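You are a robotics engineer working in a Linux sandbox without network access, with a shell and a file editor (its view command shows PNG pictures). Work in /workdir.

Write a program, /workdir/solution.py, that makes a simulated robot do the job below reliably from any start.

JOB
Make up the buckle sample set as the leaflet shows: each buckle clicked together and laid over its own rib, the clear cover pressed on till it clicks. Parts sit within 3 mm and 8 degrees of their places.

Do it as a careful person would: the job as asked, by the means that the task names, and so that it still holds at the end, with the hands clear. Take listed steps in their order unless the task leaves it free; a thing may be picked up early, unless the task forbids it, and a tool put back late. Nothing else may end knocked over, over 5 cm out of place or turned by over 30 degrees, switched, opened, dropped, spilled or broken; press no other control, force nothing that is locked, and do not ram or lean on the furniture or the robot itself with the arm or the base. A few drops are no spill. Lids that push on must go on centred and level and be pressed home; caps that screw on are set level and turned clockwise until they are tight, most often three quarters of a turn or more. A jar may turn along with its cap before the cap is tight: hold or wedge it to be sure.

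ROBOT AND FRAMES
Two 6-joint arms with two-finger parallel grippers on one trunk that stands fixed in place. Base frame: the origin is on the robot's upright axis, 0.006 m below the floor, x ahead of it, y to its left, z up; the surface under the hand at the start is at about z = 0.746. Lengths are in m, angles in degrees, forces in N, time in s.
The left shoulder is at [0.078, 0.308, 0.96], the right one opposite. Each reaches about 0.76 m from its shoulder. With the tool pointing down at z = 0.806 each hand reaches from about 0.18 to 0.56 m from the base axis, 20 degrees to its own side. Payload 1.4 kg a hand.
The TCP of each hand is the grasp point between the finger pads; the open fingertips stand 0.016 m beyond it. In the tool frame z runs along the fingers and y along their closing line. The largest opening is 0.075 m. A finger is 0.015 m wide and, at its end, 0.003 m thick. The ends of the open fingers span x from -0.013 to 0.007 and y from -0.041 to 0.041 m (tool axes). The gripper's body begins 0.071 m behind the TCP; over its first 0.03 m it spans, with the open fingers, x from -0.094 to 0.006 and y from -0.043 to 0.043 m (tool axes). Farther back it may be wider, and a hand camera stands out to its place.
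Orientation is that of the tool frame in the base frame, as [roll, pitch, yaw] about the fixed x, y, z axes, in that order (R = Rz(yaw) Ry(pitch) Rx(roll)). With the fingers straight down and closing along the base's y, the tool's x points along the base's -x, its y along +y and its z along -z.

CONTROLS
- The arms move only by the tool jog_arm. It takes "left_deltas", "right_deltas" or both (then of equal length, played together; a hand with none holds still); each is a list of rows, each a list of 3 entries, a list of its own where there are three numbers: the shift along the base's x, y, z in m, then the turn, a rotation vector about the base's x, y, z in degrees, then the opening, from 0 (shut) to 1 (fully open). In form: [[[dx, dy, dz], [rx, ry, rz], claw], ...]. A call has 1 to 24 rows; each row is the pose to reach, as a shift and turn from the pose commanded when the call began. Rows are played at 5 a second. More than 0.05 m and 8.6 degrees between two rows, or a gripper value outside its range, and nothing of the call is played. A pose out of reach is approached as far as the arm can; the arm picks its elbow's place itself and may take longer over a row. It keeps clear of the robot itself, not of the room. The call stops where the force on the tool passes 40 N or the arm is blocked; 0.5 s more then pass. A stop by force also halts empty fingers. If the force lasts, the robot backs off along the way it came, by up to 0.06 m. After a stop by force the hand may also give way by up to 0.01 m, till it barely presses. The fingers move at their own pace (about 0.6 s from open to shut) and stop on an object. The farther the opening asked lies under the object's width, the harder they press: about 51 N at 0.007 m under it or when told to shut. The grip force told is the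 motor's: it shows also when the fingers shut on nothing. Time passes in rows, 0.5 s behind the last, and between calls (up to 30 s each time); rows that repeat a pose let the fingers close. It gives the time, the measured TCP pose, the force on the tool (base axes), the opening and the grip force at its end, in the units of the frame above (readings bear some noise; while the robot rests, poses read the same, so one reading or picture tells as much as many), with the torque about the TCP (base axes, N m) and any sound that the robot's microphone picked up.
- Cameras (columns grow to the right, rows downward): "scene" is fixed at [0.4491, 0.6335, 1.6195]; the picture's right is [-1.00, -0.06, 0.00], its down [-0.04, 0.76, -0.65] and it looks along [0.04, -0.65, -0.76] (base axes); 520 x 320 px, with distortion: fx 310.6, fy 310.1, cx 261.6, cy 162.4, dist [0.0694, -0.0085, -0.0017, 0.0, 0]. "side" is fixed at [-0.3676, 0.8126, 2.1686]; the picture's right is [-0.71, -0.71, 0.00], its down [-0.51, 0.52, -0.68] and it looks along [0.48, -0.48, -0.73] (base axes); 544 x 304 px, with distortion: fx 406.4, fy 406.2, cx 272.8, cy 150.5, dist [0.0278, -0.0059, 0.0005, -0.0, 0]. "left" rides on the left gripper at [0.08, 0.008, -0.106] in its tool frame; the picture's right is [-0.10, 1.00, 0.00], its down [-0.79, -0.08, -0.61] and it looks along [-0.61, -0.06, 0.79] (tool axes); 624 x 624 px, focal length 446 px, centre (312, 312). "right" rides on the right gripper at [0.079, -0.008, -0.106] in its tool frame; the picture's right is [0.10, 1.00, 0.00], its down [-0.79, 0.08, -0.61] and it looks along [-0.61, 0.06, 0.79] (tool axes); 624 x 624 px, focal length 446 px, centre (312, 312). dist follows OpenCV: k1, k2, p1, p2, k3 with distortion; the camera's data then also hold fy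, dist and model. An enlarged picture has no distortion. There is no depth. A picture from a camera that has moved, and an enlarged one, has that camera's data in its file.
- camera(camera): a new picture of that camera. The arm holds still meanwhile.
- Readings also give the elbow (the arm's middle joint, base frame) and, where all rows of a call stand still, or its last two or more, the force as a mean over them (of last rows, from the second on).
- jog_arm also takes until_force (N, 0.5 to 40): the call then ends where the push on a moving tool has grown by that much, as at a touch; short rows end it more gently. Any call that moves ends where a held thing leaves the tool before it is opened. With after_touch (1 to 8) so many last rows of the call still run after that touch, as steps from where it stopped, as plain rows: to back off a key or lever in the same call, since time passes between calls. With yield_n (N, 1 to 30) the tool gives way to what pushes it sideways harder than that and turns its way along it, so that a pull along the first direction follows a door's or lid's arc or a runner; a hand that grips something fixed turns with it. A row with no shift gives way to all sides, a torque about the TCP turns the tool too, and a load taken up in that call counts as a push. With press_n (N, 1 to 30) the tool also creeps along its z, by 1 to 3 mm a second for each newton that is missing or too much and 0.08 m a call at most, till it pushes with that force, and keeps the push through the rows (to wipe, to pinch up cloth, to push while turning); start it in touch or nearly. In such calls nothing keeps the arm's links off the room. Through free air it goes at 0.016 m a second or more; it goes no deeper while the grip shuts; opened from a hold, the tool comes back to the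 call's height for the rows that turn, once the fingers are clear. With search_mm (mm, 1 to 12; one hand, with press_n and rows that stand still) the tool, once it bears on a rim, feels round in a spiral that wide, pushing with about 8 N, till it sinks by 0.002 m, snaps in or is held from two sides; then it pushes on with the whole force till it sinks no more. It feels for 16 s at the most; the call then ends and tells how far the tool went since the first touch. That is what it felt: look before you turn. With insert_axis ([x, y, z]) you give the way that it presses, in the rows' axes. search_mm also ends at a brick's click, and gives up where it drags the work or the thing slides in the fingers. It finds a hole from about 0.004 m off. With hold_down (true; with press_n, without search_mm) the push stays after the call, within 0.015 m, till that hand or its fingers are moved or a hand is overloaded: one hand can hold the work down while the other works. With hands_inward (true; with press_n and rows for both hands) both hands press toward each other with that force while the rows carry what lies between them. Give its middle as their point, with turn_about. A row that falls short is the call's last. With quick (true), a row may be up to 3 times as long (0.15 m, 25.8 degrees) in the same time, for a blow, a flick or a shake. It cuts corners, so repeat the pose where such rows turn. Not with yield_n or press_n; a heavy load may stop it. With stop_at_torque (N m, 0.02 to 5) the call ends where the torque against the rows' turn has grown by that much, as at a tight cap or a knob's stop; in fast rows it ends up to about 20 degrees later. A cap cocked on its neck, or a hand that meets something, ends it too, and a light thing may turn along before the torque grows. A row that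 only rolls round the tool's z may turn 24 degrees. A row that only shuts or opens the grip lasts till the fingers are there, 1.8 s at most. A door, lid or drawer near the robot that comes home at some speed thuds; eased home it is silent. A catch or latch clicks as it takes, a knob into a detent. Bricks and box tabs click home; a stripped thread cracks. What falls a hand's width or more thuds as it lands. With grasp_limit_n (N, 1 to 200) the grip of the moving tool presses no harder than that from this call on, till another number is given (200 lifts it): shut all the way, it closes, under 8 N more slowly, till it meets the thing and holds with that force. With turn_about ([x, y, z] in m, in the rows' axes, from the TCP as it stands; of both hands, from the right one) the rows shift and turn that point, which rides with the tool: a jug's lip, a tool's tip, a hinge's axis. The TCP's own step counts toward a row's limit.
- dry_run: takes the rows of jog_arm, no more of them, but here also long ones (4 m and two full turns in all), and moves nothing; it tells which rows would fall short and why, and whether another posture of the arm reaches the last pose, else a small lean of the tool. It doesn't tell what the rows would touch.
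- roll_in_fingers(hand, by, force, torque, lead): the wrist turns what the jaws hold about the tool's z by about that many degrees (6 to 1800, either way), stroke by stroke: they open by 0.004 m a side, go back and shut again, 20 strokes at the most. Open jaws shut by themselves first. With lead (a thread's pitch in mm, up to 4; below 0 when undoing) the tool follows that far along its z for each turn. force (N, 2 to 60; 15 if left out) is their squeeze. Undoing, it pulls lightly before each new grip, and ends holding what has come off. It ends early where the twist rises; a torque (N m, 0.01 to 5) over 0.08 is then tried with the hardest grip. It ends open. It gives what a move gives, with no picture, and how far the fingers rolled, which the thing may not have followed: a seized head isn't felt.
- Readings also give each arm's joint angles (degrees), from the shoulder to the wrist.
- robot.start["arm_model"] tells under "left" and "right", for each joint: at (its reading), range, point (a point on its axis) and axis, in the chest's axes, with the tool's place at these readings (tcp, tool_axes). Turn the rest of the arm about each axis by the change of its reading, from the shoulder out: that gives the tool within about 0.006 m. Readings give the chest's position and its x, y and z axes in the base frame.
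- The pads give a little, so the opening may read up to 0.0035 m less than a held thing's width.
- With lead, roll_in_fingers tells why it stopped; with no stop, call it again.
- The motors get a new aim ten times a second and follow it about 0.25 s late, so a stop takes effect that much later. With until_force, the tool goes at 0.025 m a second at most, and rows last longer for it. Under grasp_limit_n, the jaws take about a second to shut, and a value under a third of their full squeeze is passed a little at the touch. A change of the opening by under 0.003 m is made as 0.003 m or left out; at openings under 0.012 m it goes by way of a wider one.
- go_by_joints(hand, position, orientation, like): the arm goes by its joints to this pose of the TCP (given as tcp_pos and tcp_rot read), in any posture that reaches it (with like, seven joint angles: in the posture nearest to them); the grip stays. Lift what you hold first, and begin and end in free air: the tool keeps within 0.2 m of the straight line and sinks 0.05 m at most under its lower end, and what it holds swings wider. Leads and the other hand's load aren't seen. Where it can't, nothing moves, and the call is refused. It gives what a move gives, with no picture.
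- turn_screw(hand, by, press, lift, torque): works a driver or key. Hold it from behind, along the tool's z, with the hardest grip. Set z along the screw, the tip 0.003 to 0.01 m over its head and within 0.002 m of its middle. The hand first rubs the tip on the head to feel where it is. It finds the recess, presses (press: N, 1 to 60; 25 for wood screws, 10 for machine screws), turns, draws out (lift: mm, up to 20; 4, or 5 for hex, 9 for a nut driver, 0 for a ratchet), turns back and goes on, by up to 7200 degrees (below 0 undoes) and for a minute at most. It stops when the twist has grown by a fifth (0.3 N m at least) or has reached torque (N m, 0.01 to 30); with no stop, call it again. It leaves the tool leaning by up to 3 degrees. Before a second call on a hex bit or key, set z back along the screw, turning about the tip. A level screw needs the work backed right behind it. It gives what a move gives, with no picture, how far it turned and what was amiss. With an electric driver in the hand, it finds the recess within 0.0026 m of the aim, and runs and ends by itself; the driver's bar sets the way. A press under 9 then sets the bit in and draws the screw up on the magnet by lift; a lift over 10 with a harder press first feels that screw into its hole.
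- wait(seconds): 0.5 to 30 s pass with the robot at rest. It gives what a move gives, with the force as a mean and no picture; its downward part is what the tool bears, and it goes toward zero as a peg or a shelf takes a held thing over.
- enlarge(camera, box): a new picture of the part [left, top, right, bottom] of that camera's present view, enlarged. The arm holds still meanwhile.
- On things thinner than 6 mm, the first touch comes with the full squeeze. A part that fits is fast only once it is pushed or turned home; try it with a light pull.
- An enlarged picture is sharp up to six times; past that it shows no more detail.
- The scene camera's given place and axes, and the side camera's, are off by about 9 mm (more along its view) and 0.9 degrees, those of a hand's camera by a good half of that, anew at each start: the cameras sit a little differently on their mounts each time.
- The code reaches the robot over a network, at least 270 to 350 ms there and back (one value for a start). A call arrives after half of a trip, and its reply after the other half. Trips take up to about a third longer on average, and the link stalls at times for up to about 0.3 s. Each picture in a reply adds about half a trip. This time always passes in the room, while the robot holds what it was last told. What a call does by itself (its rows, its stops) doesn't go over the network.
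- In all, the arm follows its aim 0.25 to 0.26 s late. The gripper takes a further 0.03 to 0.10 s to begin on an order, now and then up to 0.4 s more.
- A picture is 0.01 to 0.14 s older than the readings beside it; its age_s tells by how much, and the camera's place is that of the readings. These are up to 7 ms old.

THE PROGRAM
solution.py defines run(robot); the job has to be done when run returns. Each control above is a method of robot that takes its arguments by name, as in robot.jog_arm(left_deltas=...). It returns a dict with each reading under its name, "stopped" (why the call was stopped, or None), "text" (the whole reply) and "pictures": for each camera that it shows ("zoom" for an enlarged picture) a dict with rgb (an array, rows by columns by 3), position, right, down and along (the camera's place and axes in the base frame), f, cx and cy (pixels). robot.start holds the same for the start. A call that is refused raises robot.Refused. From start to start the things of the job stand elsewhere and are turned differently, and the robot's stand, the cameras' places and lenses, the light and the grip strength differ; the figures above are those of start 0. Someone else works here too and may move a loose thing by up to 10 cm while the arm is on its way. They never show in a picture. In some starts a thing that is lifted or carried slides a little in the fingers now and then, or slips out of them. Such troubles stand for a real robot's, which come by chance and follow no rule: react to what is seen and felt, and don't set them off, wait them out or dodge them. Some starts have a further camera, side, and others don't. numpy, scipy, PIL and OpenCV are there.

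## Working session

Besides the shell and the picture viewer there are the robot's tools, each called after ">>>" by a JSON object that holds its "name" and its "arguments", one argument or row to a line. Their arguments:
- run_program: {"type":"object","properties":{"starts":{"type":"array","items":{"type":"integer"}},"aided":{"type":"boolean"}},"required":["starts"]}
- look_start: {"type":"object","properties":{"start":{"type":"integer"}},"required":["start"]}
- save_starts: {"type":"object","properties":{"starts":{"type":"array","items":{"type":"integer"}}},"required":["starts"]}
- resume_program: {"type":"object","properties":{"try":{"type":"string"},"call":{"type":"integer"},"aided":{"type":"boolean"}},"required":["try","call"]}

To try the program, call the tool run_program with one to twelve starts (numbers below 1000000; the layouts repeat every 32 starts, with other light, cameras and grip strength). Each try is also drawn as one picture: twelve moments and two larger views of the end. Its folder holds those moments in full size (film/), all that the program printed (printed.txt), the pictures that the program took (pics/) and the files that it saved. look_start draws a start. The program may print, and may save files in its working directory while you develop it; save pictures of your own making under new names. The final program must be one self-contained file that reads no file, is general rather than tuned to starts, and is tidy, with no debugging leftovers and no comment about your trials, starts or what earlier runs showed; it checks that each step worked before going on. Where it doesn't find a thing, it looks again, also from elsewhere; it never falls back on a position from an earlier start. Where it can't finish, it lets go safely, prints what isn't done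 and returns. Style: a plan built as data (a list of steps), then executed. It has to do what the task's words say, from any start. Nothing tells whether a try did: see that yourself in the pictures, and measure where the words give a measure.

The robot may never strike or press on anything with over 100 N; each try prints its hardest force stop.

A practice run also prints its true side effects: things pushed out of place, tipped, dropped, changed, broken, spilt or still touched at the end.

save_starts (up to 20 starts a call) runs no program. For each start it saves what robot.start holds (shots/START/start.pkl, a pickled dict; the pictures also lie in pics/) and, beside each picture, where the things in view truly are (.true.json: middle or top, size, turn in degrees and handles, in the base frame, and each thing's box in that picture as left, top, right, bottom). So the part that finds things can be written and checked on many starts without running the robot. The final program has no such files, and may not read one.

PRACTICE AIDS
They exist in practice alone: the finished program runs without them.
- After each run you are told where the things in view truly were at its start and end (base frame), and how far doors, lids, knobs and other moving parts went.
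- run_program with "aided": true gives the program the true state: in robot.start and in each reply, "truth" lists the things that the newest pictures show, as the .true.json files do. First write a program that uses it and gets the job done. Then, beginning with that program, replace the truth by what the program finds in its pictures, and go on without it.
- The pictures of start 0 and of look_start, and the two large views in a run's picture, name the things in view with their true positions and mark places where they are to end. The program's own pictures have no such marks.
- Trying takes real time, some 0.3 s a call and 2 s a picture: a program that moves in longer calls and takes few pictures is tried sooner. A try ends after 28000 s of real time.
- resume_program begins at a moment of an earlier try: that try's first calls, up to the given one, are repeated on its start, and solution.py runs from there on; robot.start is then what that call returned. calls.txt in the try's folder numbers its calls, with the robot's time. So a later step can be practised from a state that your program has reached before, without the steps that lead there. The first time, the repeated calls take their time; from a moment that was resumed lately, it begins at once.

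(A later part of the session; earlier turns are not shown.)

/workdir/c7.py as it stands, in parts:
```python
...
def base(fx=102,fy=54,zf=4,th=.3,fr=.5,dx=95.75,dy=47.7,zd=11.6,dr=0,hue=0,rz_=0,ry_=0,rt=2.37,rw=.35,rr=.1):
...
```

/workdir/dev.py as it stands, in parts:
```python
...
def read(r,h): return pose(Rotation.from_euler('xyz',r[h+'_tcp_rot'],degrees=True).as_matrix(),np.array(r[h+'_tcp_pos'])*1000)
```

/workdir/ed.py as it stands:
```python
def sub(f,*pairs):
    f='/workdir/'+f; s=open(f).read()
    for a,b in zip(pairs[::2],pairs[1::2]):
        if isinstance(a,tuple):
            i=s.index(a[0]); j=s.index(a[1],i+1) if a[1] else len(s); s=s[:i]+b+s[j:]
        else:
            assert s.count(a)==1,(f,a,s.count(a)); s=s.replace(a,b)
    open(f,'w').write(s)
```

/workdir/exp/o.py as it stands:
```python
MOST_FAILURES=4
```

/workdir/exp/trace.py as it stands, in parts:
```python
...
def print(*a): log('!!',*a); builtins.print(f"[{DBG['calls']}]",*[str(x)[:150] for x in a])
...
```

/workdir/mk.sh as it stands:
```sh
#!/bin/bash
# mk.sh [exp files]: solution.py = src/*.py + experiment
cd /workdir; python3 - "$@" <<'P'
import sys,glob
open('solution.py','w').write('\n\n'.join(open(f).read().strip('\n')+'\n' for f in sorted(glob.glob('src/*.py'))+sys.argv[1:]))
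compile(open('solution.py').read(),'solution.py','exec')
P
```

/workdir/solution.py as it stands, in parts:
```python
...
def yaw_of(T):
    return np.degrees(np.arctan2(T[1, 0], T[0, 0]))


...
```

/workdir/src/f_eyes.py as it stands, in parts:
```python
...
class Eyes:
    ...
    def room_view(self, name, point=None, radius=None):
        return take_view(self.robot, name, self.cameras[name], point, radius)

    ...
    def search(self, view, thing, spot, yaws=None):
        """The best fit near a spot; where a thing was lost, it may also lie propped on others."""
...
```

>>> {"name": "run_program", "arguments": {
  "starts": [38,58,39,44,48,49,50,51,52,53,54,55]
}}

```text
start 38: the program ran to its end; ended at 130 s after 43 calls; force stops 0; side effects: none; picture: runs/038_start38/film.png
truly, at the start (base frame, m): grey sample base middle [0.554, -0.072, 0.762], turned -173.0 degrees; red buckle housing middle [0.43, 0.06, 0.755], turned -90.0 degrees; green buckle housing middle [0.514, 0.188, 0.756], turned -100.0 degrees; black buckle housing middle [0.7, 0.302, 0.757], turned -97.0 degrees; red buckle tongue middle [0.496, -0.276, 0.755], turned -99.0 degrees; green buckle tongue middle [0.464, -0.199, 0.756], turned -85.0 degrees; black buckle tongue middle [0.716, -0.414, 0.757], turned -38.0 degrees; clear sample cover middle [0.686, 0.126, 0.773], turned -88.0 degrees
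truly, at the end (base frame, m): grey sample base middle [0.621, -0.129, 0.762], turned -174.0 degrees; red buckle housing middle [0.43, 0.06, 0.755], turned -90.0 degrees; green buckle housing middle [0.514, 0.188, 0.756], turned -100.0 degrees; black buckle housing middle [0.7, 0.302, 0.757], turned -97.0 degrees; red buckle tongue middle [0.496, -0.276, 0.755], turned -99.0 degrees; green buckle tongue middle [0.464, -0.199, 0.756], turned -85.0 degrees; black buckle tongue middle [0.716, -0.414, 0.757], turned -38.0 degrees; clear sample cover middle [0.686, 0.126, 0.773], turned -88.0 degrees
[15] calibrate the arms: the views of the base do not agree
Traceback (most recent call last):
  File "solution.py", line 1891, in run
    try: _run(p)
         ~~~~^^^
  File "solution.py", line 1767, in run
    execute(plan, job, errors)
    ~~~~~~~^^^^^^^^^^^^^^^^^^^
  File "solution.py", line 1757, in execute
    step.action()
    ~~~~~~~~~~~^^
  File "solution.py", line 1878, in f
    log('STEP',step.title,'cpu',round(time.process_time())); save(job); step.action()
                                                                        ~~~~~~~~~~~^^
  File "solution.py", line 1828, in f
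    try: r=old(s,*a,**k); return r
           ~~~^^^^^^^^^^
  File "solution.py", line 1251, in map_table
    fit = search(self.room_view(name, base.spot, 190), base, base.spot, 72, (30, 30, 4, 1, 1, 5),
TypeError: search() missing 1 required positional argument: 'screens'

start 58: the program ran to its end; ended at 117 s after 45 calls; force stops 0; side effects: none; picture: runs/038_start58/film.png
truly, at the start (base frame, m): grey sample base middle [0.524, 0.119, 0.75], turned 42.0 degrees; red buckle housing middle [0.387, 0.324, 0.744], turned -5.0 degrees; green buckle housing middle [0.516, 0.343, 0.744], turned -57.0 degrees; black buckle housing middle [0.256, 0.429, 0.745], turned -66.0 degrees; red buckle tongue middle [0.559, -0.016, 0.744], turned -73.0 degrees; green buckle tongue middle [0.731, 0.102, 0.744], turned -25.0 degrees; black buckle tongue middle [0.784, -0.114, 0.745], turned -35.0 degrees; clear sample cover middle [0.641, 0.263, 0.761], turned -44.0 degrees
truly, at the end (base frame, m): grey sample base middle [0.524, 0.119, 0.75], turned 42.0 degrees; red buckle housing middle [0.387, 0.324, 0.744], turned -5.0 degrees; green buckle housing middle [0.516, 0.343, 0.744], turned -57.0 degrees; black buckle housing middle [0.256, 0.429, 0.745], turned -66.0 degrees; red buckle tongue middle [0.559, -0.016, 0.744], turned -73.0 degrees; green buckle tongue middle [0.731, 0.102, 0.744], turned -25.0 degrees; black buckle tongue middle [0.784, -0.114, 0.745], turned -35.0 degrees; clear sample cover middle [0.641, 0.263, 0.761], turned -44.0 degrees; parts bin for barrels middle [0.112, -0.69, 0.659], turned -131.0 degrees
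Traceback (most recent call last):
  File "solution.py", line 1891, in run
    try: _run(p)
         ~~~~^^^
  File "solution.py", line 1767, in run
    execute(plan, job, errors)
    ~~~~~~~^^^^^^^^^^^^^^^^^^^
  File "solution.py", line 1757, in execute
    step.action()
    ~~~~~~~~~~~^^
  File "solution.py", line 1878, in f
    log('STEP',step.title,'cpu',round(time.process_time())); save(job); step.action()
                                                                        ~~~~~~~~~~~^^
  File "solution.py", line 1828, in f
    try: r=old(s,*a,**k); return r
           ~~~^^^^^^^^^^
  File "solution.py", line 1251, in map_table
    fit = search(self.room_view(name, base.spot, 190), base, base.spot, 72, (30, 30, 4, 1, 1, 5),
TypeError: search() missing 1 required positional argument: 'screens'

start 39: the program ran to its end; ended at 94 s after 31 calls; force stops 0; side effects: none; picture: runs/038_start39/film.png
truly, at the start (base frame, m): grey sample base middle [0.345, -0.142, 0.76], turned 79.0 degrees; red buckle housing middle [0.54, 0.1, 0.753], turned -67.0 degrees; green buckle housing middle [0.568, 0.039, 0.754], turned -93.0 degrees; black buckle housing middle [0.407, 0.224, 0.755], turned -106.0 degrees; red buckle tongue middle [0.467, -0.322, 0.753], turned -130.0 degrees; green buckle tongue middle [0.61, -0.242, 0.754], turned -118.0 degrees; black buckle tongue middle [0.561, -0.341, 0.755], turned -62.0 degrees; clear sample cover middle [0.546, -0.105, 0.771], turned -168.0 degrees
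truly, at the end (base frame, m): grey sample base middle [0.345, -0.142, 0.76], turned 79.0 degrees; red buckle housing middle [0.54, 0.1, 0.753], turned -67.0 degrees; green buckle housing middle [0.568, 0.039, 0.754], turned -93.0 degrees; black buckle housing middle [0.407, 0.224, 0.755], turned -106.0 degrees; red buckle tongue middle [0.467, -0.322, 0.753], turned -130.0 degrees; green buckle tongue middle [0.61, -0.242, 0.754], turned -118.0 degrees; black buckle tongue middle [0.561, -0.341, 0.755], turned -62.0 degrees; clear sample cover middle [0.546, -0.105, 0.771], turned -168.0 degrees
Traceback (most recent call last):
  File "solution.py", line 1891, in run
    try: _run(p)
         ~~~~^^^
  File "solution.py", line 1767, in run
    execute(plan, job, errors)
    ~~~~~~~^^^^^^^^^^^^^^^^^^^
  File "solution.py", line 1757, in execute
    step.action()
    ~~~~~~~~~~~^^
  File "solution.py", line 1878, in f
    log('STEP',step.title,'cpu',round(time.process_time())); save(job); step.action()
                                                                        ~~~~~~~~~~~^^
  File "solution.py", line 1828, in f
    try: r=old(s,*a,**k); return r
           ~~~^^^^^^^^^^
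  File "solution.py", line 1251, in map_table
    fit = search(self.room_view(name, base.spot, 190), base, base.spot, 72, (30, 30, 4, 1, 1, 5),
TypeError: search() missing 1 required positional argument: 'screens'

start 44: the program ran to its end; ended at 95 s after 32 calls; force stops 0; side effects: none; picture: runs/038_start44/film.png
truly, at the start (base frame, m): grey sample base middle [0.474, -0.076, 0.751], turned 150.0 degrees; red buckle housing middle [0.409, 0.083, 0.745], turned -79.0 degrees; green buckle housing middle [0.499, 0.235, 0.745], turned -138.0 degrees; black buckle housing middle [0.634, 0.263, 0.746], turned -98.0 degrees; red buckle tongue middle [0.459, -0.33, 0.745], turned -110.0 degrees; green buckle tongue middle [0.525, -0.239, 0.745], turned -105.0 degrees; black buckle tongue middle [0.487, -0.447, 0.746], turned -109.0 degrees; clear sample cover middle [0.681, 0.04, 0.762], turned -95.0 degrees
truly, at the end (base frame, m): grey sample base middle [0.474, -0.076, 0.751], turned 150.0 degrees; red buckle housing middle [0.409, 0.083, 0.745], turned -79.0 degrees; green buckle housing middle [0.499, 0.235, 0.745], turned -138.0 degrees; black buckle housing middle [0.634, 0.263, 0.746], turned -98.0 degrees; red buckle tongue middle [0.459, -0.33, 0.745], turned -110.0 degrees; green buckle tongue middle [0.525, -0.239, 0.745], turned -105.0 degrees; black buckle tongue middle [0.487, -0.447, 0.746], turned -109.0 degrees; clear sample cover middle [0.681, 0.04, 0.762], turned -95.0 degrees
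Traceback (most recent call last):
  File "solution.py", line 1891, in run
    try: _run(p)
         ~~~~^^^
  File "solution.py", line 1767, in run
    execute(plan, job, errors)
    ~~~~~~~^^^^^^^^^^^^^^^^^^^
  File "solution.py", line 1757, in execute
    step.action()
    ~~~~~~~~~~~^^
  File "solution.py", line 1878, in f
    log('STEP',step.title,'cpu',round(time.process_time())); save(job); step.action()
                                                                        ~~~~~~~~~~~^^
  File "solution.py", line 1828, in f
    try: r=old(s,*a,**k); return r
           ~~~^^^^^^^^^^
  File "solution.py", line 1251, in map_table
    fit = search(self.room_view(name, base.spot, 190), base, base.spot, 72, (30, 30, 4, 1, 1, 5),
TypeError: search() missing 1 required positional argument: 'screens'

start 48: the program ran to its end; ended at 89 s after 30 calls; force stops 0; side effects: none; picture: runs/038_start48/film.png
truly, at the start (base frame, m): grey sample base middle [0.414, -0.1, 0.749], turned 41.0 degrees; red buckle housing middle [0.465, 0.06, 0.742], turned -110.0 degrees; green buckle housing middle [0.548, 0.149, 0.743], turned -91.0 degrees; black buckle housing middle [0.606, 0.229, 0.744], turned -52.0 degrees; red buckle tongue middle [0.605, -0.356, 0.742], turned -65.0 degrees; green buckle tongue middle [0.489, -0.287, 0.743], turned -122.0 degrees; black buckle tongue middle [0.582, -0.441, 0.744], turned -88.0 degrees; clear sample cover middle [0.613, -0.063, 0.76], turned -87.0 degrees
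truly, at the end (base frame, m): grey sample base middle [0.414, -0.1, 0.749], turned 41.0 degrees; red buckle housing middle [0.465, 0.06, 0.742], turned -110.0 degrees; green buckle housing middle [0.548, 0.149, 0.743], turned -91.0 degrees; black buckle housing middle [0.606, 0.229, 0.744], turned -52.0 degrees; red buckle tongue middle [0.605, -0.356, 0.742], turned -65.0 degrees; green buckle tongue middle [0.489, -0.287, 0.743], turned -122.0 degrees; black buckle tongue middle [0.582, -0.441, 0.744], turned -88.0 degrees; clear sample cover middle [0.613, -0.063, 0.76], turned -87.0 degrees
Traceback (most recent call last):
  File "solution.py", line 1891, in run
    try: _run(p)
         ~~~~^^^
  File "solution.py", line 1767, in run
    execute(plan, job, errors)
    ~~~~~~~^^^^^^^^^^^^^^^^^^^
  File "solution.py", line 1757, in execute
    step.action()
    ~~~~~~~~~~~^^
  File "solution.py", line 1878, in f
    log('STEP',step.title,'cpu',round(time.process_time())); save(job); step.action()
                                                                        ~~~~~~~~~~~^^
  File "solution.py", line 1828, in f
    try: r=old(s,*a,**k); return r
           ~~~^^^^^^^^^^
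  File "solution.py", line 1251, in map_table
    fit = search(self.room_view(name, base.spot, 190), base, base.spot, 72, (30, 30, 4, 1, 1, 5),
TypeError: search() missing 1 required positional argument: 'screens'

start 49: the program ran to its end; ended at 132 s after 43 calls; force stops 0; side effects: none; picture: runs/038_start49/film.png
truly, at the start (base frame, m): grey sample base middle [0.459, -0.013, 0.756], turned 2.0 degrees; red buckle housing middle [0.515, 0.129, 0.75], turned -110.0 degrees; green buckle housing middle [0.401, 0.177, 0.75], turned -126.0 degrees; black buckle housing middle [0.519, 0.27, 0.751], turned -72.0 degrees; red buckle tongue middle [0.383, -0.241, 0.75], turned -73.0 degrees; green buckle tongue middle [0.592, -0.25, 0.75], turned -65.0 degrees; black buckle tongue middle [0.492, -0.458, 0.751], turned -85.0 degrees; clear sample cover middle [0.65, -0.061, 0.767], turned -95.0 degrees
truly, at the end (base frame, m): grey sample base middle [0.38, 0.031, 0.756], turned 2.0 degrees; red buckle housing middle [0.515, 0.129, 0.75], turned -110.0 degrees; green buckle housing middle [0.401, 0.177, 0.75], turned -126.0 degrees; black buckle housing middle [0.519, 0.27, 0.751], turned -72.0 degrees; red buckle tongue middle [0.383, -0.241, 0.75], turned -73.0 degrees; green buckle tongue middle [0.592, -0.25, 0.75], turned -65.0 degrees; black buckle tongue middle [0.492, -0.458, 0.751], turned -85.0 degrees; clear sample cover middle [0.65, -0.061, 0.767], turned -95.0 degrees
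[15] calibrate the arms: the views of the base do not agree
Traceback (most recent call last):
  File "solution.py", line 1891, in run
    try: _run(p)
         ~~~~^^^
  File "solution.py", line 1767, in run
    execute(plan, job, errors)
    ~~~~~~~^^^^^^^^^^^^^^^^^^^
  File "solution.py", line 1757, in execute
    step.action()
    ~~~~~~~~~~~^^
  File "solution.py", line 1878, in f
    log('STEP',step.title,'cpu',round(time.process_time())); save(job); step.action()
                                                                        ~~~~~~~~~~~^^
  File "solution.py", line 1828, in f
    try: r=old(s,*a,**k); return r
           ~~~^^^^^^^^^^
  File "solution.py", line 1251, in map_table
    fit = search(self.room_view(name, base.spot, 190), base, base.spot, 72, (30, 30, 4, 1, 1, 5),
TypeError: search() missing 1 required positional argument: 'screens'

start 50: the program ran to its end; ended at 91 s after 30 calls; force stops 0; side effects: none; picture: runs/038_start50/film.png
truly, at the start (base frame, m): grey sample base middle [0.413, -0.16, 0.756], turned -16.0 degrees; red buckle housing middle [0.483, 0.085, 0.75], turned -77.0 degrees; green buckle housing middle [0.37, 0.136, 0.75], turned -134.0 degrees; black buckle housing middle [0.569, 0.129, 0.751], turned -114.0 degrees; red buckle tongue middle [0.391, -0.287, 0.75], turned -136.0 degrees; green buckle tongue middle [0.52, -0.316, 0.75], turned -96.0 degrees; black buckle tongue middle [0.533, -0.461, 0.751], turned -60.0 degrees; clear sample cover middle [0.632, -0.107, 0.767], turned -91.0 degrees
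truly, at the end (base frame, m): grey sample base middle [0.413, -0.16, 0.756], turned -16.0 degrees; red buckle housing middle [0.483, 0.085, 0.75], turned -77.0 degrees; green buckle housing middle [0.37, 0.136, 0.75], turned -134.0 degrees; black buckle housing middle [0.569, 0.129, 0.751], turned -114.0 degrees; red buckle tongue middle [0.391, -0.287, 0.75], turned -136.0 degrees; green buckle tongue middle [0.52, -0.316, 0.75], turned -96.0 degrees; black buckle tongue middle [0.533, -0.461, 0.751], turned -60.0 degrees; clear sample cover middle [0.632, -0.107, 0.767], turned -91.0 degrees
Traceback (most recent call last):
  File "solution.py", line 1891, in run
    try: _run(p)
         ~~~~^^^
  File "solution.py", line 1767, in run
    execute(plan, job, errors)
    ~~~~~~~^^^^^^^^^^^^^^^^^^^
  File "solution.py", line 1757, in execute
    step.action()
    ~~~~~~~~~~~^^
  File "solution.py", line 1878, in f
    log('STEP',step.title,'cpu',round(time.process_time())); save(job); step.action()
                                                                        ~~~~~~~~~~~^^
  File "solution.py", line 1828, in f
    try: r=old(s,*a,**k); return r
           ~~~^^^^^^^^^^
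  File "solution.py", line 1251, in map_table
    fit = search(self.room_view(name, base.spot, 190), base, base.spot, 72, (30, 30, 4, 1, 1, 5),
TypeError: search() missing 1 required positional argument: 'screens'

start 51: the program ran to its end; ended at 137 s after 50 calls; force stops 0; side effects: none; picture: runs/038_start51/film.png
truly, at the start (base frame, m): grey sample base middle [0.486, -0.174, 0.754], turned -32.0 degrees; red buckle housing middle [0.59, -0.057, 0.747], turned -84.0 degrees; green buckle housing middle [0.453, 0.12, 0.748], turned -70.0 degrees; black buckle housing middle [0.656, 0.228, 0.749], turned -110.0 degrees; red buckle tongue middle [0.462, -0.416, 0.747], turned -116.0 degrees; green buckle tongue middle [0.499, -0.334, 0.748], turned -121.0 degrees; black buckle tongue middle [0.512, -0.547, 0.749], turned -80.0 degrees; clear sample cover middle [0.672, -0.164, 0.765], turned -97.0 degrees
truly, at the end (base frame, m): grey sample base middle [0.452, -0.107, 0.754], turned -32.0 degrees; red buckle housing middle [0.59, -0.057, 0.747], turned -84.0 degrees; green buckle housing middle [0.453, 0.12, 0.748], turned -70.0 degrees; black buckle housing middle [0.656, 0.228, 0.749], turned -110.0 degrees; red buckle tongue middle [0.462, -0.416, 0.747], turned -116.0 degrees; green buckle tongue middle [0.499, -0.334, 0.748], turned -121.0 degrees; black buckle tongue middle [0.512, -0.547, 0.749], turned -80.0 degrees; clear sample cover middle [0.672, -0.164, 0.765], turned -97.0 degrees
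[20] calibrate the arms: the views of the base do not agree
Traceback (most recent call last):
  File "solution.py", line 1891, in run
    try: _run(p)
         ~~~~^^^
  File "solution.py", line 1767, in run
    execute(plan, job, errors)
    ~~~~~~~^^^^^^^^^^^^^^^^^^^
  File "solution.py", line 1757, in execute
    step.action()
    ~~~~~~~~~~~^^
  File "solution.py", line 1878, in f
    log('STEP',step.title,'cpu',round(time.process_time())); save(job); step.action()
                                                                        ~~~~~~~~~~~^^
  File "solution.py", line 1828, in f
    try: r=old(s,*a,**k); return r
           ~~~^^^^^^^^^^
  File "solution.py", line 1251, in map_table
    fit = search(self.room_view(name, base.spot, 190), base, base.spot, 72, (30, 30, 4, 1, 1, 5),
TypeError: search() missing 1 required positional argument: 'screens'

start 52: the program ran to its end; ended at 90 s after 30 calls; force stops 0; side effects: none; picture: runs/038_start52/film.png
truly, at the start (base frame, m): grey sample base middle [0.487, -0.066, 0.743], turned 71.0 degrees; red buckle housing middle [0.553, 0.103, 0.736], turned -114.0 degrees; green buckle housing middle [0.63, 0.084, 0.737], turned -93.0 degrees; black buckle housing middle [0.695, 0.255, 0.738], turned -58.0 degrees; red buckle tongue middle [0.517, -0.349, 0.736], turned -79.0 degrees; green buckle tongue middle [0.497, -0.254, 0.737], turned -84.0 degrees; black buckle tongue middle [0.592, -0.444, 0.738], turned -45.0 degrees; clear sample cover middle [0.647, -0.228, 0.754], turned -92.0 degrees
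truly, at the end (base frame, m): grey sample base middle [0.487, -0.066, 0.743], turned 71.0 degrees; red buckle housing middle [0.553, 0.103, 0.736], turned -114.0 degrees; green buckle housing middle [0.63, 0.084, 0.737], turned -93.0 degrees; black buckle housing middle [0.695, 0.255, 0.738], turned -58.0 degrees; red buckle tongue middle [0.517, -0.349, 0.736], turned -79.0 degrees; green buckle tongue middle [0.497, -0.254, 0.737], turned -84.0 degrees; black buckle tongue middle [0.592, -0.444, 0.738], turned -45.0 degrees; clear sample cover middle [0.647, -0.228, 0.754], turned -92.0 degrees
Traceback (most recent call last):
  File "solution.py", line 1891, in run
    try: _run(p)
         ~~~~^^^
  File "solution.py", line 1767, in run
    execute(plan, job, errors)
    ~~~~~~~^^^^^^^^^^^^^^^^^^^
  File "solution.py", line 1757, in execute
    step.action()
    ~~~~~~~~~~~^^
  File "solution.py", line 1878, in f
    log('STEP',step.title,'cpu',round(time.process_time())); save(job); step.action()
                                                                        ~~~~~~~~~~~^^
  File "solution.py", line 1828, in f
    try: r=old(s,*a,**k); return r
           ~~~^^^^^^^^^^
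  File "solution.py", line 1251, in map_table
    fit = search(self.room_view(name, base.spot, 190), base, base.spot, 72, (30, 30, 4, 1, 1, 5),
TypeError: search() missing 1 required positional argument: 'screens'

start 53: the program ran to its end; ended at 91 s after 30 calls; force stops 0; side effects: none; picture: runs/038_start53/film.png
truly, at the start (base frame, m): grey sample base middle [0.422, -0.083, 0.753], turned 144.0 degrees; red buckle housing middle [0.611, -0.019, 0.746], turned -81.0 degrees; green buckle housing middle [0.58, 0.152, 0.747], turned -81.0 degrees; black buckle housing middle [0.535, 0.235, 0.748], turned -101.0 degrees; red buckle tongue middle [0.565, -0.406, 0.746], turned -115.0 degrees; green buckle tongue middle [0.47, -0.289, 0.747], turned -122.0 degrees; black buckle tongue middle [0.539, -0.475, 0.748], turned -88.0 degrees; clear sample cover middle [0.616, -0.244, 0.764], turned 89.0 degrees
truly, at the end (base frame, m): grey sample base middle [0.422, -0.083, 0.753], turned 144.0 degrees; red buckle housing middle [0.611, -0.019, 0.746], turned -81.0 degrees; green buckle housing middle [0.58, 0.152, 0.747], turned -81.0 degrees; black buckle housing middle [0.535, 0.235, 0.748], turned -101.0 degrees; red buckle tongue middle [0.565, -0.406, 0.746], turned -115.0 degrees; green buckle tongue middle [0.47, -0.289, 0.747], turned -122.0 degrees; black buckle tongue middle [0.539, -0.475, 0.748], turned -88.0 degrees; clear sample cover middle [0.616, -0.244, 0.764], turned 89.0 degrees
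Traceback (most recent call last):
  File "solution.py", line 1891, in run
    try: _run(p)
         ~~~~^^^
  File "solution.py", line 1767, in run
    execute(plan, job, errors)
    ~~~~~~~^^^^^^^^^^^^^^^^^^^
  File "solution.py", line 1757, in execute
    step.action()
    ~~~~~~~~~~~^^
  File "solution.py", line 1878, in f
    log('STEP',step.title,'cpu',round(time.process_time())); save(job); step.action()
                                                                        ~~~~~~~~~~~^^
  File "solution.py", line 1828, in f
    try: r=old(s,*a,**k); return r
           ~~~^^^^^^^^^^
  File "solution.py", line 1251, in map_table
    fit = search(self.room_view(name, base.spot, 190), base, base.spot, 72, (30, 30, 4, 1, 1, 5),
TypeError: search() missing 1 required positional argument: 'screens'

start 54: the program ran to its end; ended at 101 s after 37 calls; force stops 0; side effects: none; picture: runs/038_start54/film.png
truly, at the start (base frame, m): grey sample base middle [0.43, -0.159, 0.758], turned -4.0 degrees; red buckle housing middle [0.522, 0.005, 0.752], turned -76.0 degrees; green buckle housing middle [0.51, 0.2, 0.752], turned -113.0 degrees; black buckle housing middle [0.472, 0.299, 0.753], turned -87.0 degrees; red buckle tongue middle [0.458, -0.367, 0.752], turned -103.0 degrees; green buckle tongue middle [0.407, -0.274, 0.752], turned -81.0 degrees; black buckle tongue middle [0.595, -0.35, 0.753], turned -64.0 degrees; clear sample cover middle [0.623, -0.083, 0.769], turned -86.0 degrees
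truly, at the end (base frame, m): grey sample base middle [0.43, -0.159, 0.758], turned -4.0 degrees; red buckle housing middle [0.522, 0.005, 0.752], turned -76.0 degrees; green buckle housing middle [0.51, 0.2, 0.752], turned -113.0 degrees; black buckle housing middle [0.472, 0.299, 0.753], turned -87.0 degrees; red buckle tongue middle [0.458, -0.367, 0.752], turned -103.0 degrees; green buckle tongue middle [0.407, -0.274, 0.752], turned -81.0 degrees; black buckle tongue middle [0.595, -0.35, 0.753], turned -64.0 degrees; clear sample cover middle [0.623, -0.083, 0.769], turned -86.0 degrees
Traceback (most recent call last):
  File "solution.py", line 1891, in run
    try: _run(p)
         ~~~~^^^
  File "solution.py", line 1767, in run
    execute(plan, job, errors)
    ~~~~~~~^^^^^^^^^^^^^^^^^^^
  File "solution.py", line 1757, in execute
    step.action()
    ~~~~~~~~~~~^^
  File "solution.py", line 1878, in f
    log('STEP',step.title,'cpu',round(time.process_time())); save(job); step.action()
                                                                        ~~~~~~~~~~~^^
  File "solution.py", line 1828, in f
    try: r=old(s,*a,**k); return r
           ~~~^^^^^^^^^^
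  File "solution.py", line 1251, in map_table
    fit = search(self.room_view(name, base.spot, 190), base, base.spot, 72, (30, 30, 4, 1, 1, 5),
TypeError: search() missing 1 required positional argument: 'screens'

start 55: the program ran to its end; ended at 91 s after 31 calls; force stops 0; side effects: none; picture: runs/038_start55/film.png
truly, at the start (base frame, m): grey sample base middle [0.343, -0.132, 0.747], turned -105.0 degrees; red buckle housing middle [0.571, -0.05, 0.74], turned -80.0 degrees; green buckle housing middle [0.474, -0.095, 0.741], turned -113.0 degrees; black buckle housing middle [0.565, 0.114, 0.742], turned -96.0 degrees; red buckle tongue middle [0.387, -0.532, 0.74], turned -82.0 degrees; green buckle tongue middle [0.655, -0.402, 0.741], turned -123.0 degrees; black buckle tongue middle [0.415, -0.639, 0.742], turned -70.0 degrees; clear sample cover middle [0.684, -0.131, 0.758], turned 74.0 degrees
truly, at the end (base frame, m): grey sample base middle [0.343, -0.132, 0.747], turned -105.0 degrees; red buckle housing middle [0.571, -0.05, 0.74], turned -80.0 degrees; green buckle housing middle [0.474, -0.095, 0.741], turned -113.0 degrees; black buckle housing middle [0.565, 0.114, 0.742], turned -96.0 degrees; red buckle tongue middle [0.387, -0.532, 0.74], turned -82.0 degrees; green buckle tongue middle [0.655, -0.402, 0.741], turned -123.0 degrees; black buckle tongue middle [0.415, -0.639, 0.742], turned -70.0 degrees; clear sample cover middle [0.684, -0.131, 0.758], turned 74.0 degrees
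Traceback (most recent call last):
  File "solution.py", line 1891, in run
    try: _run(p)
         ~~~~^^^
  File "solution.py", line 1767, in run
    execute(plan, job, errors)
    ~~~~~~~^^^^^^^^^^^^^^^^^^^
  File "solution.py", line 1757, in execute
    step.action()
    ~~~~~~~~~~~^^
  File "solution.py", line 1878, in f
    log('STEP',step.title,'cpu',round(time.process_time())); save(job); step.action()
                                                                        ~~~~~~~~~~~^^
  File "solution.py", line 1828, in f
    try: r=old(s,*a,**k); return r
           ~~~^^^^^^^^^^
  File "solution.py", line 1251, in map_table
    fit = search(self.room_view(name, base.spot, 190), base, base.spot, 72, (30, 30, 4, 1, 1, 5),
TypeError: search() missing 1 required positional argument: 'screens'
```

```bash
cd /workdir && python3 - <<'P'
from ed import sub
sub('src/f_eyes.py','''            fit = search(self.room_view(name, base.spot, 190), base, base.spot, 72, (30, 30, 4, 1, 1, 5),
                         yaws=yaw_of(base.pose) + np.arange(-3, 4))''','''            fit = search(self.room_view(name, base.spot, 190), base, base.spot, 72, (30, 30, 4, 1, 1, 5),
                         [], yaw_of(base.pose) + np.arange(-3, 4))''')
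P
cat > lint.py <<'P'
# static check: call arities, unknown names and attributes
import ast,builtins,sys
src=open('solution.py').read(); T=ast.parse(src)
defs={}
for n in T.body:
    if isinstance(n,ast.FunctionDef): defs.setdefault(('f',n.name),[]).append((n,0))
    if isinstance(n,ast.ClassDef):
        for m in n.body:
            if isinstance(m,ast.FunctionDef):
                defs.setdefault(('m',m.name),[]).append((m,1))
                if m.name=='__init__': defs.setdefault(('f',n.name),[]).append((m,1))
def ok(c,d,skip):
    a=d.args; names=[x.arg for x in a.args][skip:]; need=len(names)-len(a.defaults)
    if any(isinstance(x,ast.Starred) for x in c.args) or any(k.arg is None for k in c.keywords): return True
    if len(c.args)>len(names) and not a.vararg: return False
    given=set(names[:len(c.args)])|{k.arg for k in c.keywords}
    return all(n in given for n in names[:need]) and (a.kwarg or all(k.arg in names for k in c.keywords))
for c in ast.walk(T):
    if isinstance(c,ast.Call):
        key=('f',c.func.id) if isinstance(c.func,ast.Name) else ('m',c.func.attr) if isinstance(c.func,ast.Attribute) else None
        if key in defs and not any(ok(c,*d) for d in defs[key]): print('ARITY',c.lineno,ast.unparse(c)[:110])
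bound=set(dir(builtins)); used=set(); attrs=set(); aused=set()
for n in ast.walk(T):
    if isinstance(n,ast.Name): (used if isinstance(n.ctx,ast.Load) else bound).add(n.id)
    if isinstance(n,(ast.FunctionDef,ast.ClassDef)): bound.add(n.name); attrs.add(n.name)
    if isinstance(n,ast.arg): bound.add(n.arg)
    if isinstance(n,ast.alias): bound.add(n.asname or n.name)
    if isinstance(n,ast.Attribute): (aused if isinstance(n.ctx,ast.Load) else attrs).add(n.attr)
print('unbound',used-bound); print('unused',sorted(x for x in (bound|attrs)-used-aused-set(dir(builtins)) if not x.startswith('_')))
print('foreign attrs',sorted(aused-attrs-bound)); print('long',[i+1 for i,l in enumerate(src.split('\n')) if len(l)>110])
P
./mk.sh; python3 lint.py; for s in 38 49 51 58; do echo == $s; grep -E 'fit_base|biases|!!' runs/038_start$s/log.txt | cut -c1-150 | grep -v biases; done;  ./mk.sh exp/o.py exp/trace.py
```

```text
ARITY 772 re.search('heard.*(snap|click)', reply['text'])
unbound {'trouble'}
unused ['on_plane', 'run']
foreign attrs ['BORDER_REPLICATE', 'GaussianBlur', 'INTER_LINEAR', 'MORPH_CLOSE', 'MORPH_OPEN', 'Refused', 'accumulate', 'action', 'add', 'append', 'approach', 'arange', 'arccos', 'arcsin', 'arctan2', 'argmax', 'array', 'as_euler', 'as_matrix', 'as_rotvec', 'asarray', 'astype', 'blur', 'c_', 'ceil', 'cholesky', 'clip', 'column_stack', 'concatenate', 'connectedComponents', 'cos', 'degrees', 'diag', 'dstack', 'enlarge', 'equations', 'exp', 'flatnonzero', 'float32', 'from_matrix', 'from_rotvec', 'fromkeys', 'full', 'get', 'go_by_joints', 'held', 'hstack', 'hypot', 'inf', 'is_done', 'isin', 'islice', 'items', 'jog_arm', 'join', 'linalg', 'linspace', 'maximum', 'median', 'meshgrid', 'minimum', 'morphologyEx', 'ones', 'ones_like', 'product', 'r_', 'radians', 'ravel',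 'remap', 'reshape', 'sin', 'solve', 'sort', 'sqrt', 'square', 'tile', 'title', 'tolist', 'transpose', 'uint8', 'undistort', 'unique', 'values', 'vstack', 'where', 'zeros']
long [1125, 1255, 1276, 1310, 1411, 1733, 1740]
== 38
[ 11   25]   fit_base v003 base:0.98/360 [ 554.  -81.  757.   -0.   -7. -169.]
[ 13   32]   fit_base v004 base:0.93/383 [ 552.  -59.  742.    2.   -2. -169.]
[ 15   38]   fit_base v005 base:0.96/455 [ 616. -117.  743.   -0.   -1. -173.]
[ 15   38] !! calibrate the arms: the views of the base do not agree
[ 24   64]   fit_base v008 base:0.99/383 [ 617. -124.  743.    0.   -1. -173.]
[ 26   70]   fit_base v009 base:0.93/441 [ 620. -116.  741.    1.   -1. -170.]
[ 28   77]   fit_base v010 base:0.92/362 [ 615. -115.  735.   -1.   -0. -173.]
[ 30   83]   fit_base v011 base:0.99/542 [ 616. -117.  755.    0.    1. -172.]
[ 34   99]   fit_base v012 base:0.99/379 [ 629. -121.  757.    4.    3. -177.]
[ 36  106]   fit_base v013 base:0.92/442 [ 609. -128.  753.   -0.   -0. -174.]
[ 38  112]   fit_base v014 base:0.92/553 [ 608. -127.  756.    1.    0. -174.]
[ 40  119]   fit_base v015 base:0.98/460 [ 609. -127.  755.   -0.    0. -174.]
== 49
[ 11   24]   fit_base v003 base:0.98/455 [455. -31. 750.  -4.  -1.  -1.]
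[ 13   31]   fit_base v004 base:0.94/509 [452. -10. 732.   0.   1.   0.]
[ 15   37]   fit_base v005 base:0.97/232 [371.  36. 739.  -1.   1.   2.]
[ 15   37] !! calibrate the arms: the views of the base do not agree
[ 24   65]   fit_base v008 base:0.99/352 [371.  34. 739.   0.  -0.   3.]
[ 26   72]   fit_base v009 base:0.97/553 [363.  35. 730.   0.   2.  -0.]
[ 28   79]   fit_base v010 base:0.99/396 [363.  39. 740.  -1.   1.   2.]
[ 30   86]   fit_base v011 base:0.96/528 [367.  37. 745.  -1.  -0.   2.]
[ 34  100]   fit_base v012 base:1.00/494 [373.  48. 748.   4.   0.   3.]
[ 36  107]   fit_base v013 base:0.95/325 [362.  35. 742.  -1.   1.   2.]
[ 38  113]   fit_base v014 base:0.93/411 [365.  40. 745.   1.  -0.   2.]
[ 40  120]   fit_base v015 base:0.97/344 [369.  39. 744.  -0.  -0.   3.]
== 51
[ 18   34]   fit_base v010 base:0.86/478 [ 485. -186.  752.   -3.   -1.  -31.]
[ 20   40]   fit_base v011 base:0.99/339 [ 448. -103.  737.   -0.   -0.  -31.]
[ 20   40] !! calibrate the arms: the views of the base do not agree
[ 29   68]   fit_base v014 base:0.98/506 [ 449. -102.  735.   -0.   -0.  -31.]
[ 31   75]   fit_base v015 base:0.99/549 [ 449. -103.  736.   -0.   -0.  -31.]
[ 33   81]   fit_base v016 base:0.92/376 [ 447. -102.  732.    0.    0.  -31.]
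[ 35   88]   fit_base v017 base:0.94/419 [ 449. -103.  733.    0.    0.  -31.]
[ 39  102]   fit_base v018 base:1.00/463 [ 454. -102.  743.    0.   -1.  -31.]
[ 41  109]   fit_base v019 base:0.92/386 [ 448. -104.  736.    0.    0.  -31.]
[ 43  116]   fit_base v020 base:0.73/401 [ 449. -104.  739.    0.   -0.  -32.]
[ 45  123]   fit_base v021 base:0.94/332 [ 449. -104.  738.    0.    0.  -31.]
[ 47  127]   fit_base v022 base:0.89/457 [ 448. -104.  738.   -0.    0.  -31.]
== 58
[ 26   49]   fit_base v017 base:0.97/367 [523. 121. 737.   0.   1.  42.]
[ 28   56]   fit_base v018 base:1.00/383 [526. 122. 742.  -0.   0.  42.]
[ 30   62]   fit_base v019 base:0.96/396 [528. 122. 735.  -1.  -0.  42.]
[ 32   69]   fit_base v020 base:0.99/511 [528. 122. 731.  -0.  -0.  42.]
[ 36   84]   fit_base v021 base:0.99/411 [522. 127. 744.   1.  -1.  42.]
[ 38   91]   fit_base v022 base:0.88/520 [524. 114. 732.   0.  -0.  41.]
[ 40   98]   fit_base v023 base:0.93/520 [524. 114. 734.   0.  -0.  41.]
[ 42  104]   fit_base v024 base:0.95/368 [525. 114. 732.   0.   0.  41.]
```

>>> {"name": "run_program", "arguments": {
  "starts": [38,58,39,44,48,49,50,51]
}}

```text
start 38: the program ran to its end; ended at 779 s after 318 calls; force stops 0; side effects: none; picture: runs/039_start38/film.png
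truly, at the start (base frame, m): grey sample base middle [0.554, -0.072, 0.762], turned -173.0 degrees; red buckle housing middle [0.43, 0.06, 0.755], turned -90.0 degrees; green buckle housing middle [0.514, 0.188, 0.756], turned -100.0 degrees; black buckle housing middle [0.7, 0.302, 0.757], turned -97.0 degrees; red buckle tongue middle [0.496, -0.276, 0.755], turned -99.0 degrees; green buckle tongue middle [0.464, -0.199, 0.756], turned -85.0 degrees; black buckle tongue middle [0.716, -0.414, 0.757], turned -38.0 degrees; clear sample cover middle [0.686, 0.126, 0.773], turned -88.0 degrees
truly, at the end (base frame, m): grey sample base middle [0.376, -0.013, 0.762], turned -140.0 degrees; red buckle housing middle [0.439, 0.019, 0.767], turned -140.0 degrees; green buckle housing middle [0.394, -0.021, 0.768], turned -140.0 degrees; black buckle housing middle [0.343, -0.067, 0.769], turned -140.0 degrees; red buckle tongue middle [0.426, 0.035, 0.767], turned -140.0 degrees; green buckle tongue middle [0.38, -0.005, 0.768], turned -140.0 degrees; black buckle tongue middle [0.714, -0.408, 0.757], turned -43.0 degrees; clear sample cover middle [0.686, 0.126, 0.773], turned -88.0 degrees
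[140] lay the green housing over its rib: the left hand does not come to its place
[284] line up the black tongue: the fingers missed the black tongue
[298] line up the black tongue: the fingers missed the black tongue
[306] line up the black tongue: the fingers missed the black tongue
[314] line up the black tongue: the fingers missed the black tongue
[318] Not done: line up the black tongue; push the black tongue in; click the black buckle shut; check the buckles; press the cover on

start 58: the program ran to its end; ended at 140 s after 64 calls; force stops 0; side effects: none; picture: runs/039_start58/film.png
truly, at the start (base frame, m): grey sample base middle [0.524, 0.119, 0.75], turned 42.0 degrees; red buckle housing middle [0.387, 0.324, 0.744], turned -5.0 degrees; green buckle housing middle [0.516, 0.343, 0.744], turned -57.0 degrees; black buckle housing middle [0.256, 0.429, 0.745], turned -66.0 degrees; red buckle tongue middle [0.559, -0.016, 0.744], turned -73.0 degrees; green buckle tongue middle [0.731, 0.102, 0.744], turned -25.0 degrees; black buckle tongue middle [0.784, -0.114, 0.745], turned -35.0 degrees; clear sample cover middle [0.641, 0.263, 0.761], turned -44.0 degrees
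truly, at the end (base frame, m): grey sample base middle [0.524, 0.119, 0.75], turned 42.0 degrees; red buckle housing middle [0.387, 0.324, 0.744], turned -5.0 degrees; green buckle housing middle [0.516, 0.343, 0.744], turned -57.0 degrees; black buckle housing middle [0.256, 0.429, 0.745], turned -66.0 degrees; red buckle tongue middle [0.559, -0.016, 0.744], turned -73.0 degrees; green buckle tongue middle [0.731, 0.102, 0.744], turned -25.0 degrees; black buckle tongue middle [0.784, -0.114, 0.745], turned -35.0 degrees; clear sample cover middle [0.641, 0.263, 0.761], turned -44.0 degrees; parts bin for barrels middle [0.112, -0.69, 0.659], turned -131.0 degrees
[64] draw the base near: there is no room to work in
[64] draw the base near: there is no room to work in
[64] draw the base near: there is no room to work in
[64] draw the base near: there is no room to work in
[64] Not done: draw the base near; lay the red housing over its rib; lay the green housing over its rib; lay the black housing over its rib; line up the re

start 39: the program ran to its end; ended at 748 s after 308 calls; force stops 0; side effects: none; picture: runs/039_start39/film.png
truly, at the start (base frame, m): grey sample base middle [0.345, -0.142, 0.76], turned 79.0 degrees; red buckle housing middle [0.54, 0.1, 0.753], turned -67.0 degrees; green buckle housing middle [0.568, 0.039, 0.754], turned -93.0 degrees; black buckle housing middle [0.407, 0.224, 0.755], turned -106.0 degrees; red buckle tongue middle [0.467, -0.322, 0.753], turned -130.0 degrees; green buckle tongue middle [0.61, -0.242, 0.754], turned -118.0 degrees; black buckle tongue middle [0.561, -0.341, 0.755], turned -62.0 degrees; clear sample cover middle [0.546, -0.105, 0.771], turned -168.0 degrees
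truly, at the end (base frame, m): grey sample base middle [0.378, -0.007, 0.76], turned -138.0 degrees; red buckle housing middle [0.44, 0.027, 0.765], turned -138.0 degrees; green buckle housing middle [0.396, -0.015, 0.766], turned -138.0 degrees; black buckle housing middle [0.346, -0.063, 0.767], turned -138.0 degrees; red buckle tongue middle [0.425, 0.043, 0.765], turned -138.0 degrees; green buckle tongue middle [0.382, 0.001, 0.766], turned -138.0 degrees; black buckle tongue middle [0.332, -0.047, 0.767], turned -138.0 degrees; clear sample cover middle [0.378, -0.007, 0.775], turned -138.0 degrees
[274] press the cover on: stopped in row 6 (right hand): the held thing left the tool; the commanded pose is now the measured one
[308] The set is made up.

start 44: the program ran to its end; ended at 755 s after 315 calls; force stops 0; side effects: none; picture: runs/039_start44/film.png
truly, at the start (base frame, m): grey sample base middle [0.474, -0.076, 0.751], turned 150.0 degrees; red buckle housing middle [0.409, 0.083, 0.745], turned -79.0 degrees; green buckle housing middle [0.499, 0.235, 0.745], turned -138.0 degrees; black buckle housing middle [0.634, 0.263, 0.746], turned -98.0 degrees; red buckle tongue middle [0.459, -0.33, 0.745], turned -110.0 degrees; green buckle tongue middle [0.525, -0.239, 0.745], turned -105.0 degrees; black buckle tongue middle [0.487, -0.447, 0.746], turned -109.0 degrees; clear sample cover middle [0.681, 0.04, 0.762], turned -95.0 degrees
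truly, at the end (base frame, m): grey sample base middle [0.375, -0.004, 0.751], turned -132.0 degrees; red buckle housing middle [0.433, 0.037, 0.757], turned -131.0 degrees; green buckle housing middle [0.395, -0.009, 0.757], turned -132.0 degrees; black buckle housing middle [0.35, -0.062, 0.758], turned -132.0 degrees; red buckle tongue middle [0.417, 0.051, 0.757], turned -131.0 degrees; green buckle tongue middle [0.379, 0.005, 0.757], turned -132.0 degrees; black buckle tongue middle [0.335, -0.048, 0.758], turned -132.0 degrees; clear sample cover middle [0.375, -0.004, 0.766], turned -132.0 degrees
[315] The set is made up.

start 48: the program ran to its end; ended at 702 s after 287 calls; force stops 0; side effects: none; picture: runs/039_start48/film.png
truly, at the start (base frame, m): grey sample base middle [0.414, -0.1, 0.749], turned 41.0 degrees; red buckle housing middle [0.465, 0.06, 0.742], turned -110.0 degrees; green buckle housing middle [0.548, 0.149, 0.743], turned -91.0 degrees; black buckle housing middle [0.606, 0.229, 0.744], turned -52.0 degrees; red buckle tongue middle [0.605, -0.356, 0.742], turned -65.0 degrees; green buckle tongue middle [0.489, -0.287, 0.743], turned -122.0 degrees; black buckle tongue middle [0.582, -0.441, 0.744], turned -88.0 degrees; clear sample cover middle [0.613, -0.063, 0.76], turned -87.0 degrees
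truly, at the end (base frame, m): grey sample base middle [0.347, -0.037, 0.749], turned -140.0 degrees; red buckle housing middle [0.41, -0.005, 0.754], turned -140.0 degrees; green buckle housing middle [0.365, -0.045, 0.755], turned -141.0 degrees; black buckle housing middle [0.314, -0.092, 0.756], turned -141.0 degrees; red buckle tongue middle [0.396, 0.011, 0.754], turned -140.0 degrees; green buckle tongue middle [0.352, -0.029, 0.755], turned -141.0 degrees; black buckle tongue middle [0.3, -0.075, 0.756], turned -141.0 degrees; clear sample cover middle [0.347, -0.037, 0.764], turned 40.0 degrees
[287] The set is made up.

start 49: the program ran to its end; ended at 701 s after 294 calls; force stops 0; side effects: none; picture: runs/039_start49/film.png
truly, at the start (base frame, m): grey sample base middle [0.459, -0.013, 0.756], turned 2.0 degrees; red buckle housing middle [0.515, 0.129, 0.75], turned -110.0 degrees; green buckle housing middle [0.401, 0.177, 0.75], turned -126.0 degrees; black buckle housing middle [0.519, 0.27, 0.751], turned -72.0 degrees; red buckle tongue middle [0.383, -0.241, 0.75], turned -73.0 degrees; green buckle tongue middle [0.592, -0.25, 0.75], turned -65.0 degrees; black buckle tongue middle [0.492, -0.458, 0.751], turned -85.0 degrees; clear sample cover middle [0.65, -0.061, 0.767], turned -95.0 degrees
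truly, at the end (base frame, m): grey sample base middle [0.395, -0.002, 0.756], turned -138.0 degrees; red buckle housing middle [0.458, 0.032, 0.762], turned -138.0 degrees; green buckle housing middle [0.414, -0.01, 0.762], turned -138.0 degrees; black buckle housing middle [0.364, -0.057, 0.763], turned -138.0 degrees; red buckle tongue middle [0.444, 0.048, 0.762], turned -138.0 degrees; green buckle tongue middle [0.4, 0.006, 0.762], turned -138.0 degrees; black buckle tongue middle [0.35, -0.041, 0.763], turned -138.0 degrees; clear sample cover middle [0.395, -0.002, 0.772], turned -138.0 degrees
[174] click the red buckle shut: the red buckle did not click
[294] The set is made up.

start 50: the program ran to its end; ended at 707 s after 293 calls; force stops 0; side effects: none; picture: runs/039_start50/film.png
truly, at the start (base frame, m): grey sample base middle [0.413, -0.16, 0.756], turned -16.0 degrees; red buckle housing middle [0.483, 0.085, 0.75], turned -77.0 degrees; green buckle housing middle [0.37, 0.136, 0.75], turned -134.0 degrees; black buckle housing middle [0.569, 0.129, 0.751], turned -114.0 degrees; red buckle tongue middle [0.391, -0.287, 0.75], turned -136.0 degrees; green buckle tongue middle [0.52, -0.316, 0.75], turned -96.0 degrees; black buckle tongue middle [0.533, -0.461, 0.751], turned -60.0 degrees; clear sample cover middle [0.632, -0.107, 0.767], turned -91.0 degrees
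truly, at the end (base frame, m): grey sample base middle [0.346, -0.031, 0.756], turned -147.0 degrees; red buckle housing middle [0.413, -0.007, 0.762], turned -148.0 degrees; green buckle housing middle [0.363, -0.041, 0.762], turned -148.0 degrees; black buckle housing middle [0.307, -0.08, 0.763], turned -148.0 degrees; red buckle tongue middle [0.402, 0.011, 0.762], turned -148.0 degrees; green buckle tongue middle [0.352, -0.023, 0.762], turned -148.0 degrees; black buckle tongue middle [0.295, -0.062, 0.763], turned -148.0 degrees; clear sample cover middle [0.346, -0.031, 0.771], turned -148.0 degrees
[293] The set is made up.

start 51: the program ran to its end; ended at 751 s after 309 calls; force stops 0; side effects: none; picture: runs/039_start51/film.png
truly, at the start (base frame, m): grey sample base middle [0.486, -0.174, 0.754], turned -32.0 degrees; red buckle housing middle [0.59, -0.057, 0.747], turned -84.0 degrees; green buckle housing middle [0.453, 0.12, 0.748], turned -70.0 degrees; black buckle housing middle [0.656, 0.228, 0.749], turned -110.0 degrees; red buckle tongue middle [0.462, -0.416, 0.747], turned -116.0 degrees; green buckle tongue middle [0.499, -0.334, 0.748], turned -121.0 degrees; black buckle tongue middle [0.512, -0.547, 0.749], turned -80.0 degrees; clear sample cover middle [0.672, -0.164, 0.765], turned -97.0 degrees
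truly, at the end (base frame, m): grey sample base middle [0.375, -0.021, 0.754], turned -138.0 degrees; red buckle housing middle [0.437, 0.013, 0.759], turned -138.0 degrees; green buckle housing middle [0.393, -0.029, 0.76], turned -139.0 degrees; black buckle housing middle [0.343, -0.077, 0.761], turned -138.0 degrees; red buckle tongue middle [0.423, 0.028, 0.759], turned -138.0 degrees; green buckle tongue middle [0.379, -0.013, 0.76], turned -139.0 degrees; black buckle tongue middle [0.329, -0.061, 0.761], turned -138.0 degrees; clear sample cover middle [0.375, -0.021, 0.769], turned 42.0 degrees
[309] The set is made up.
```

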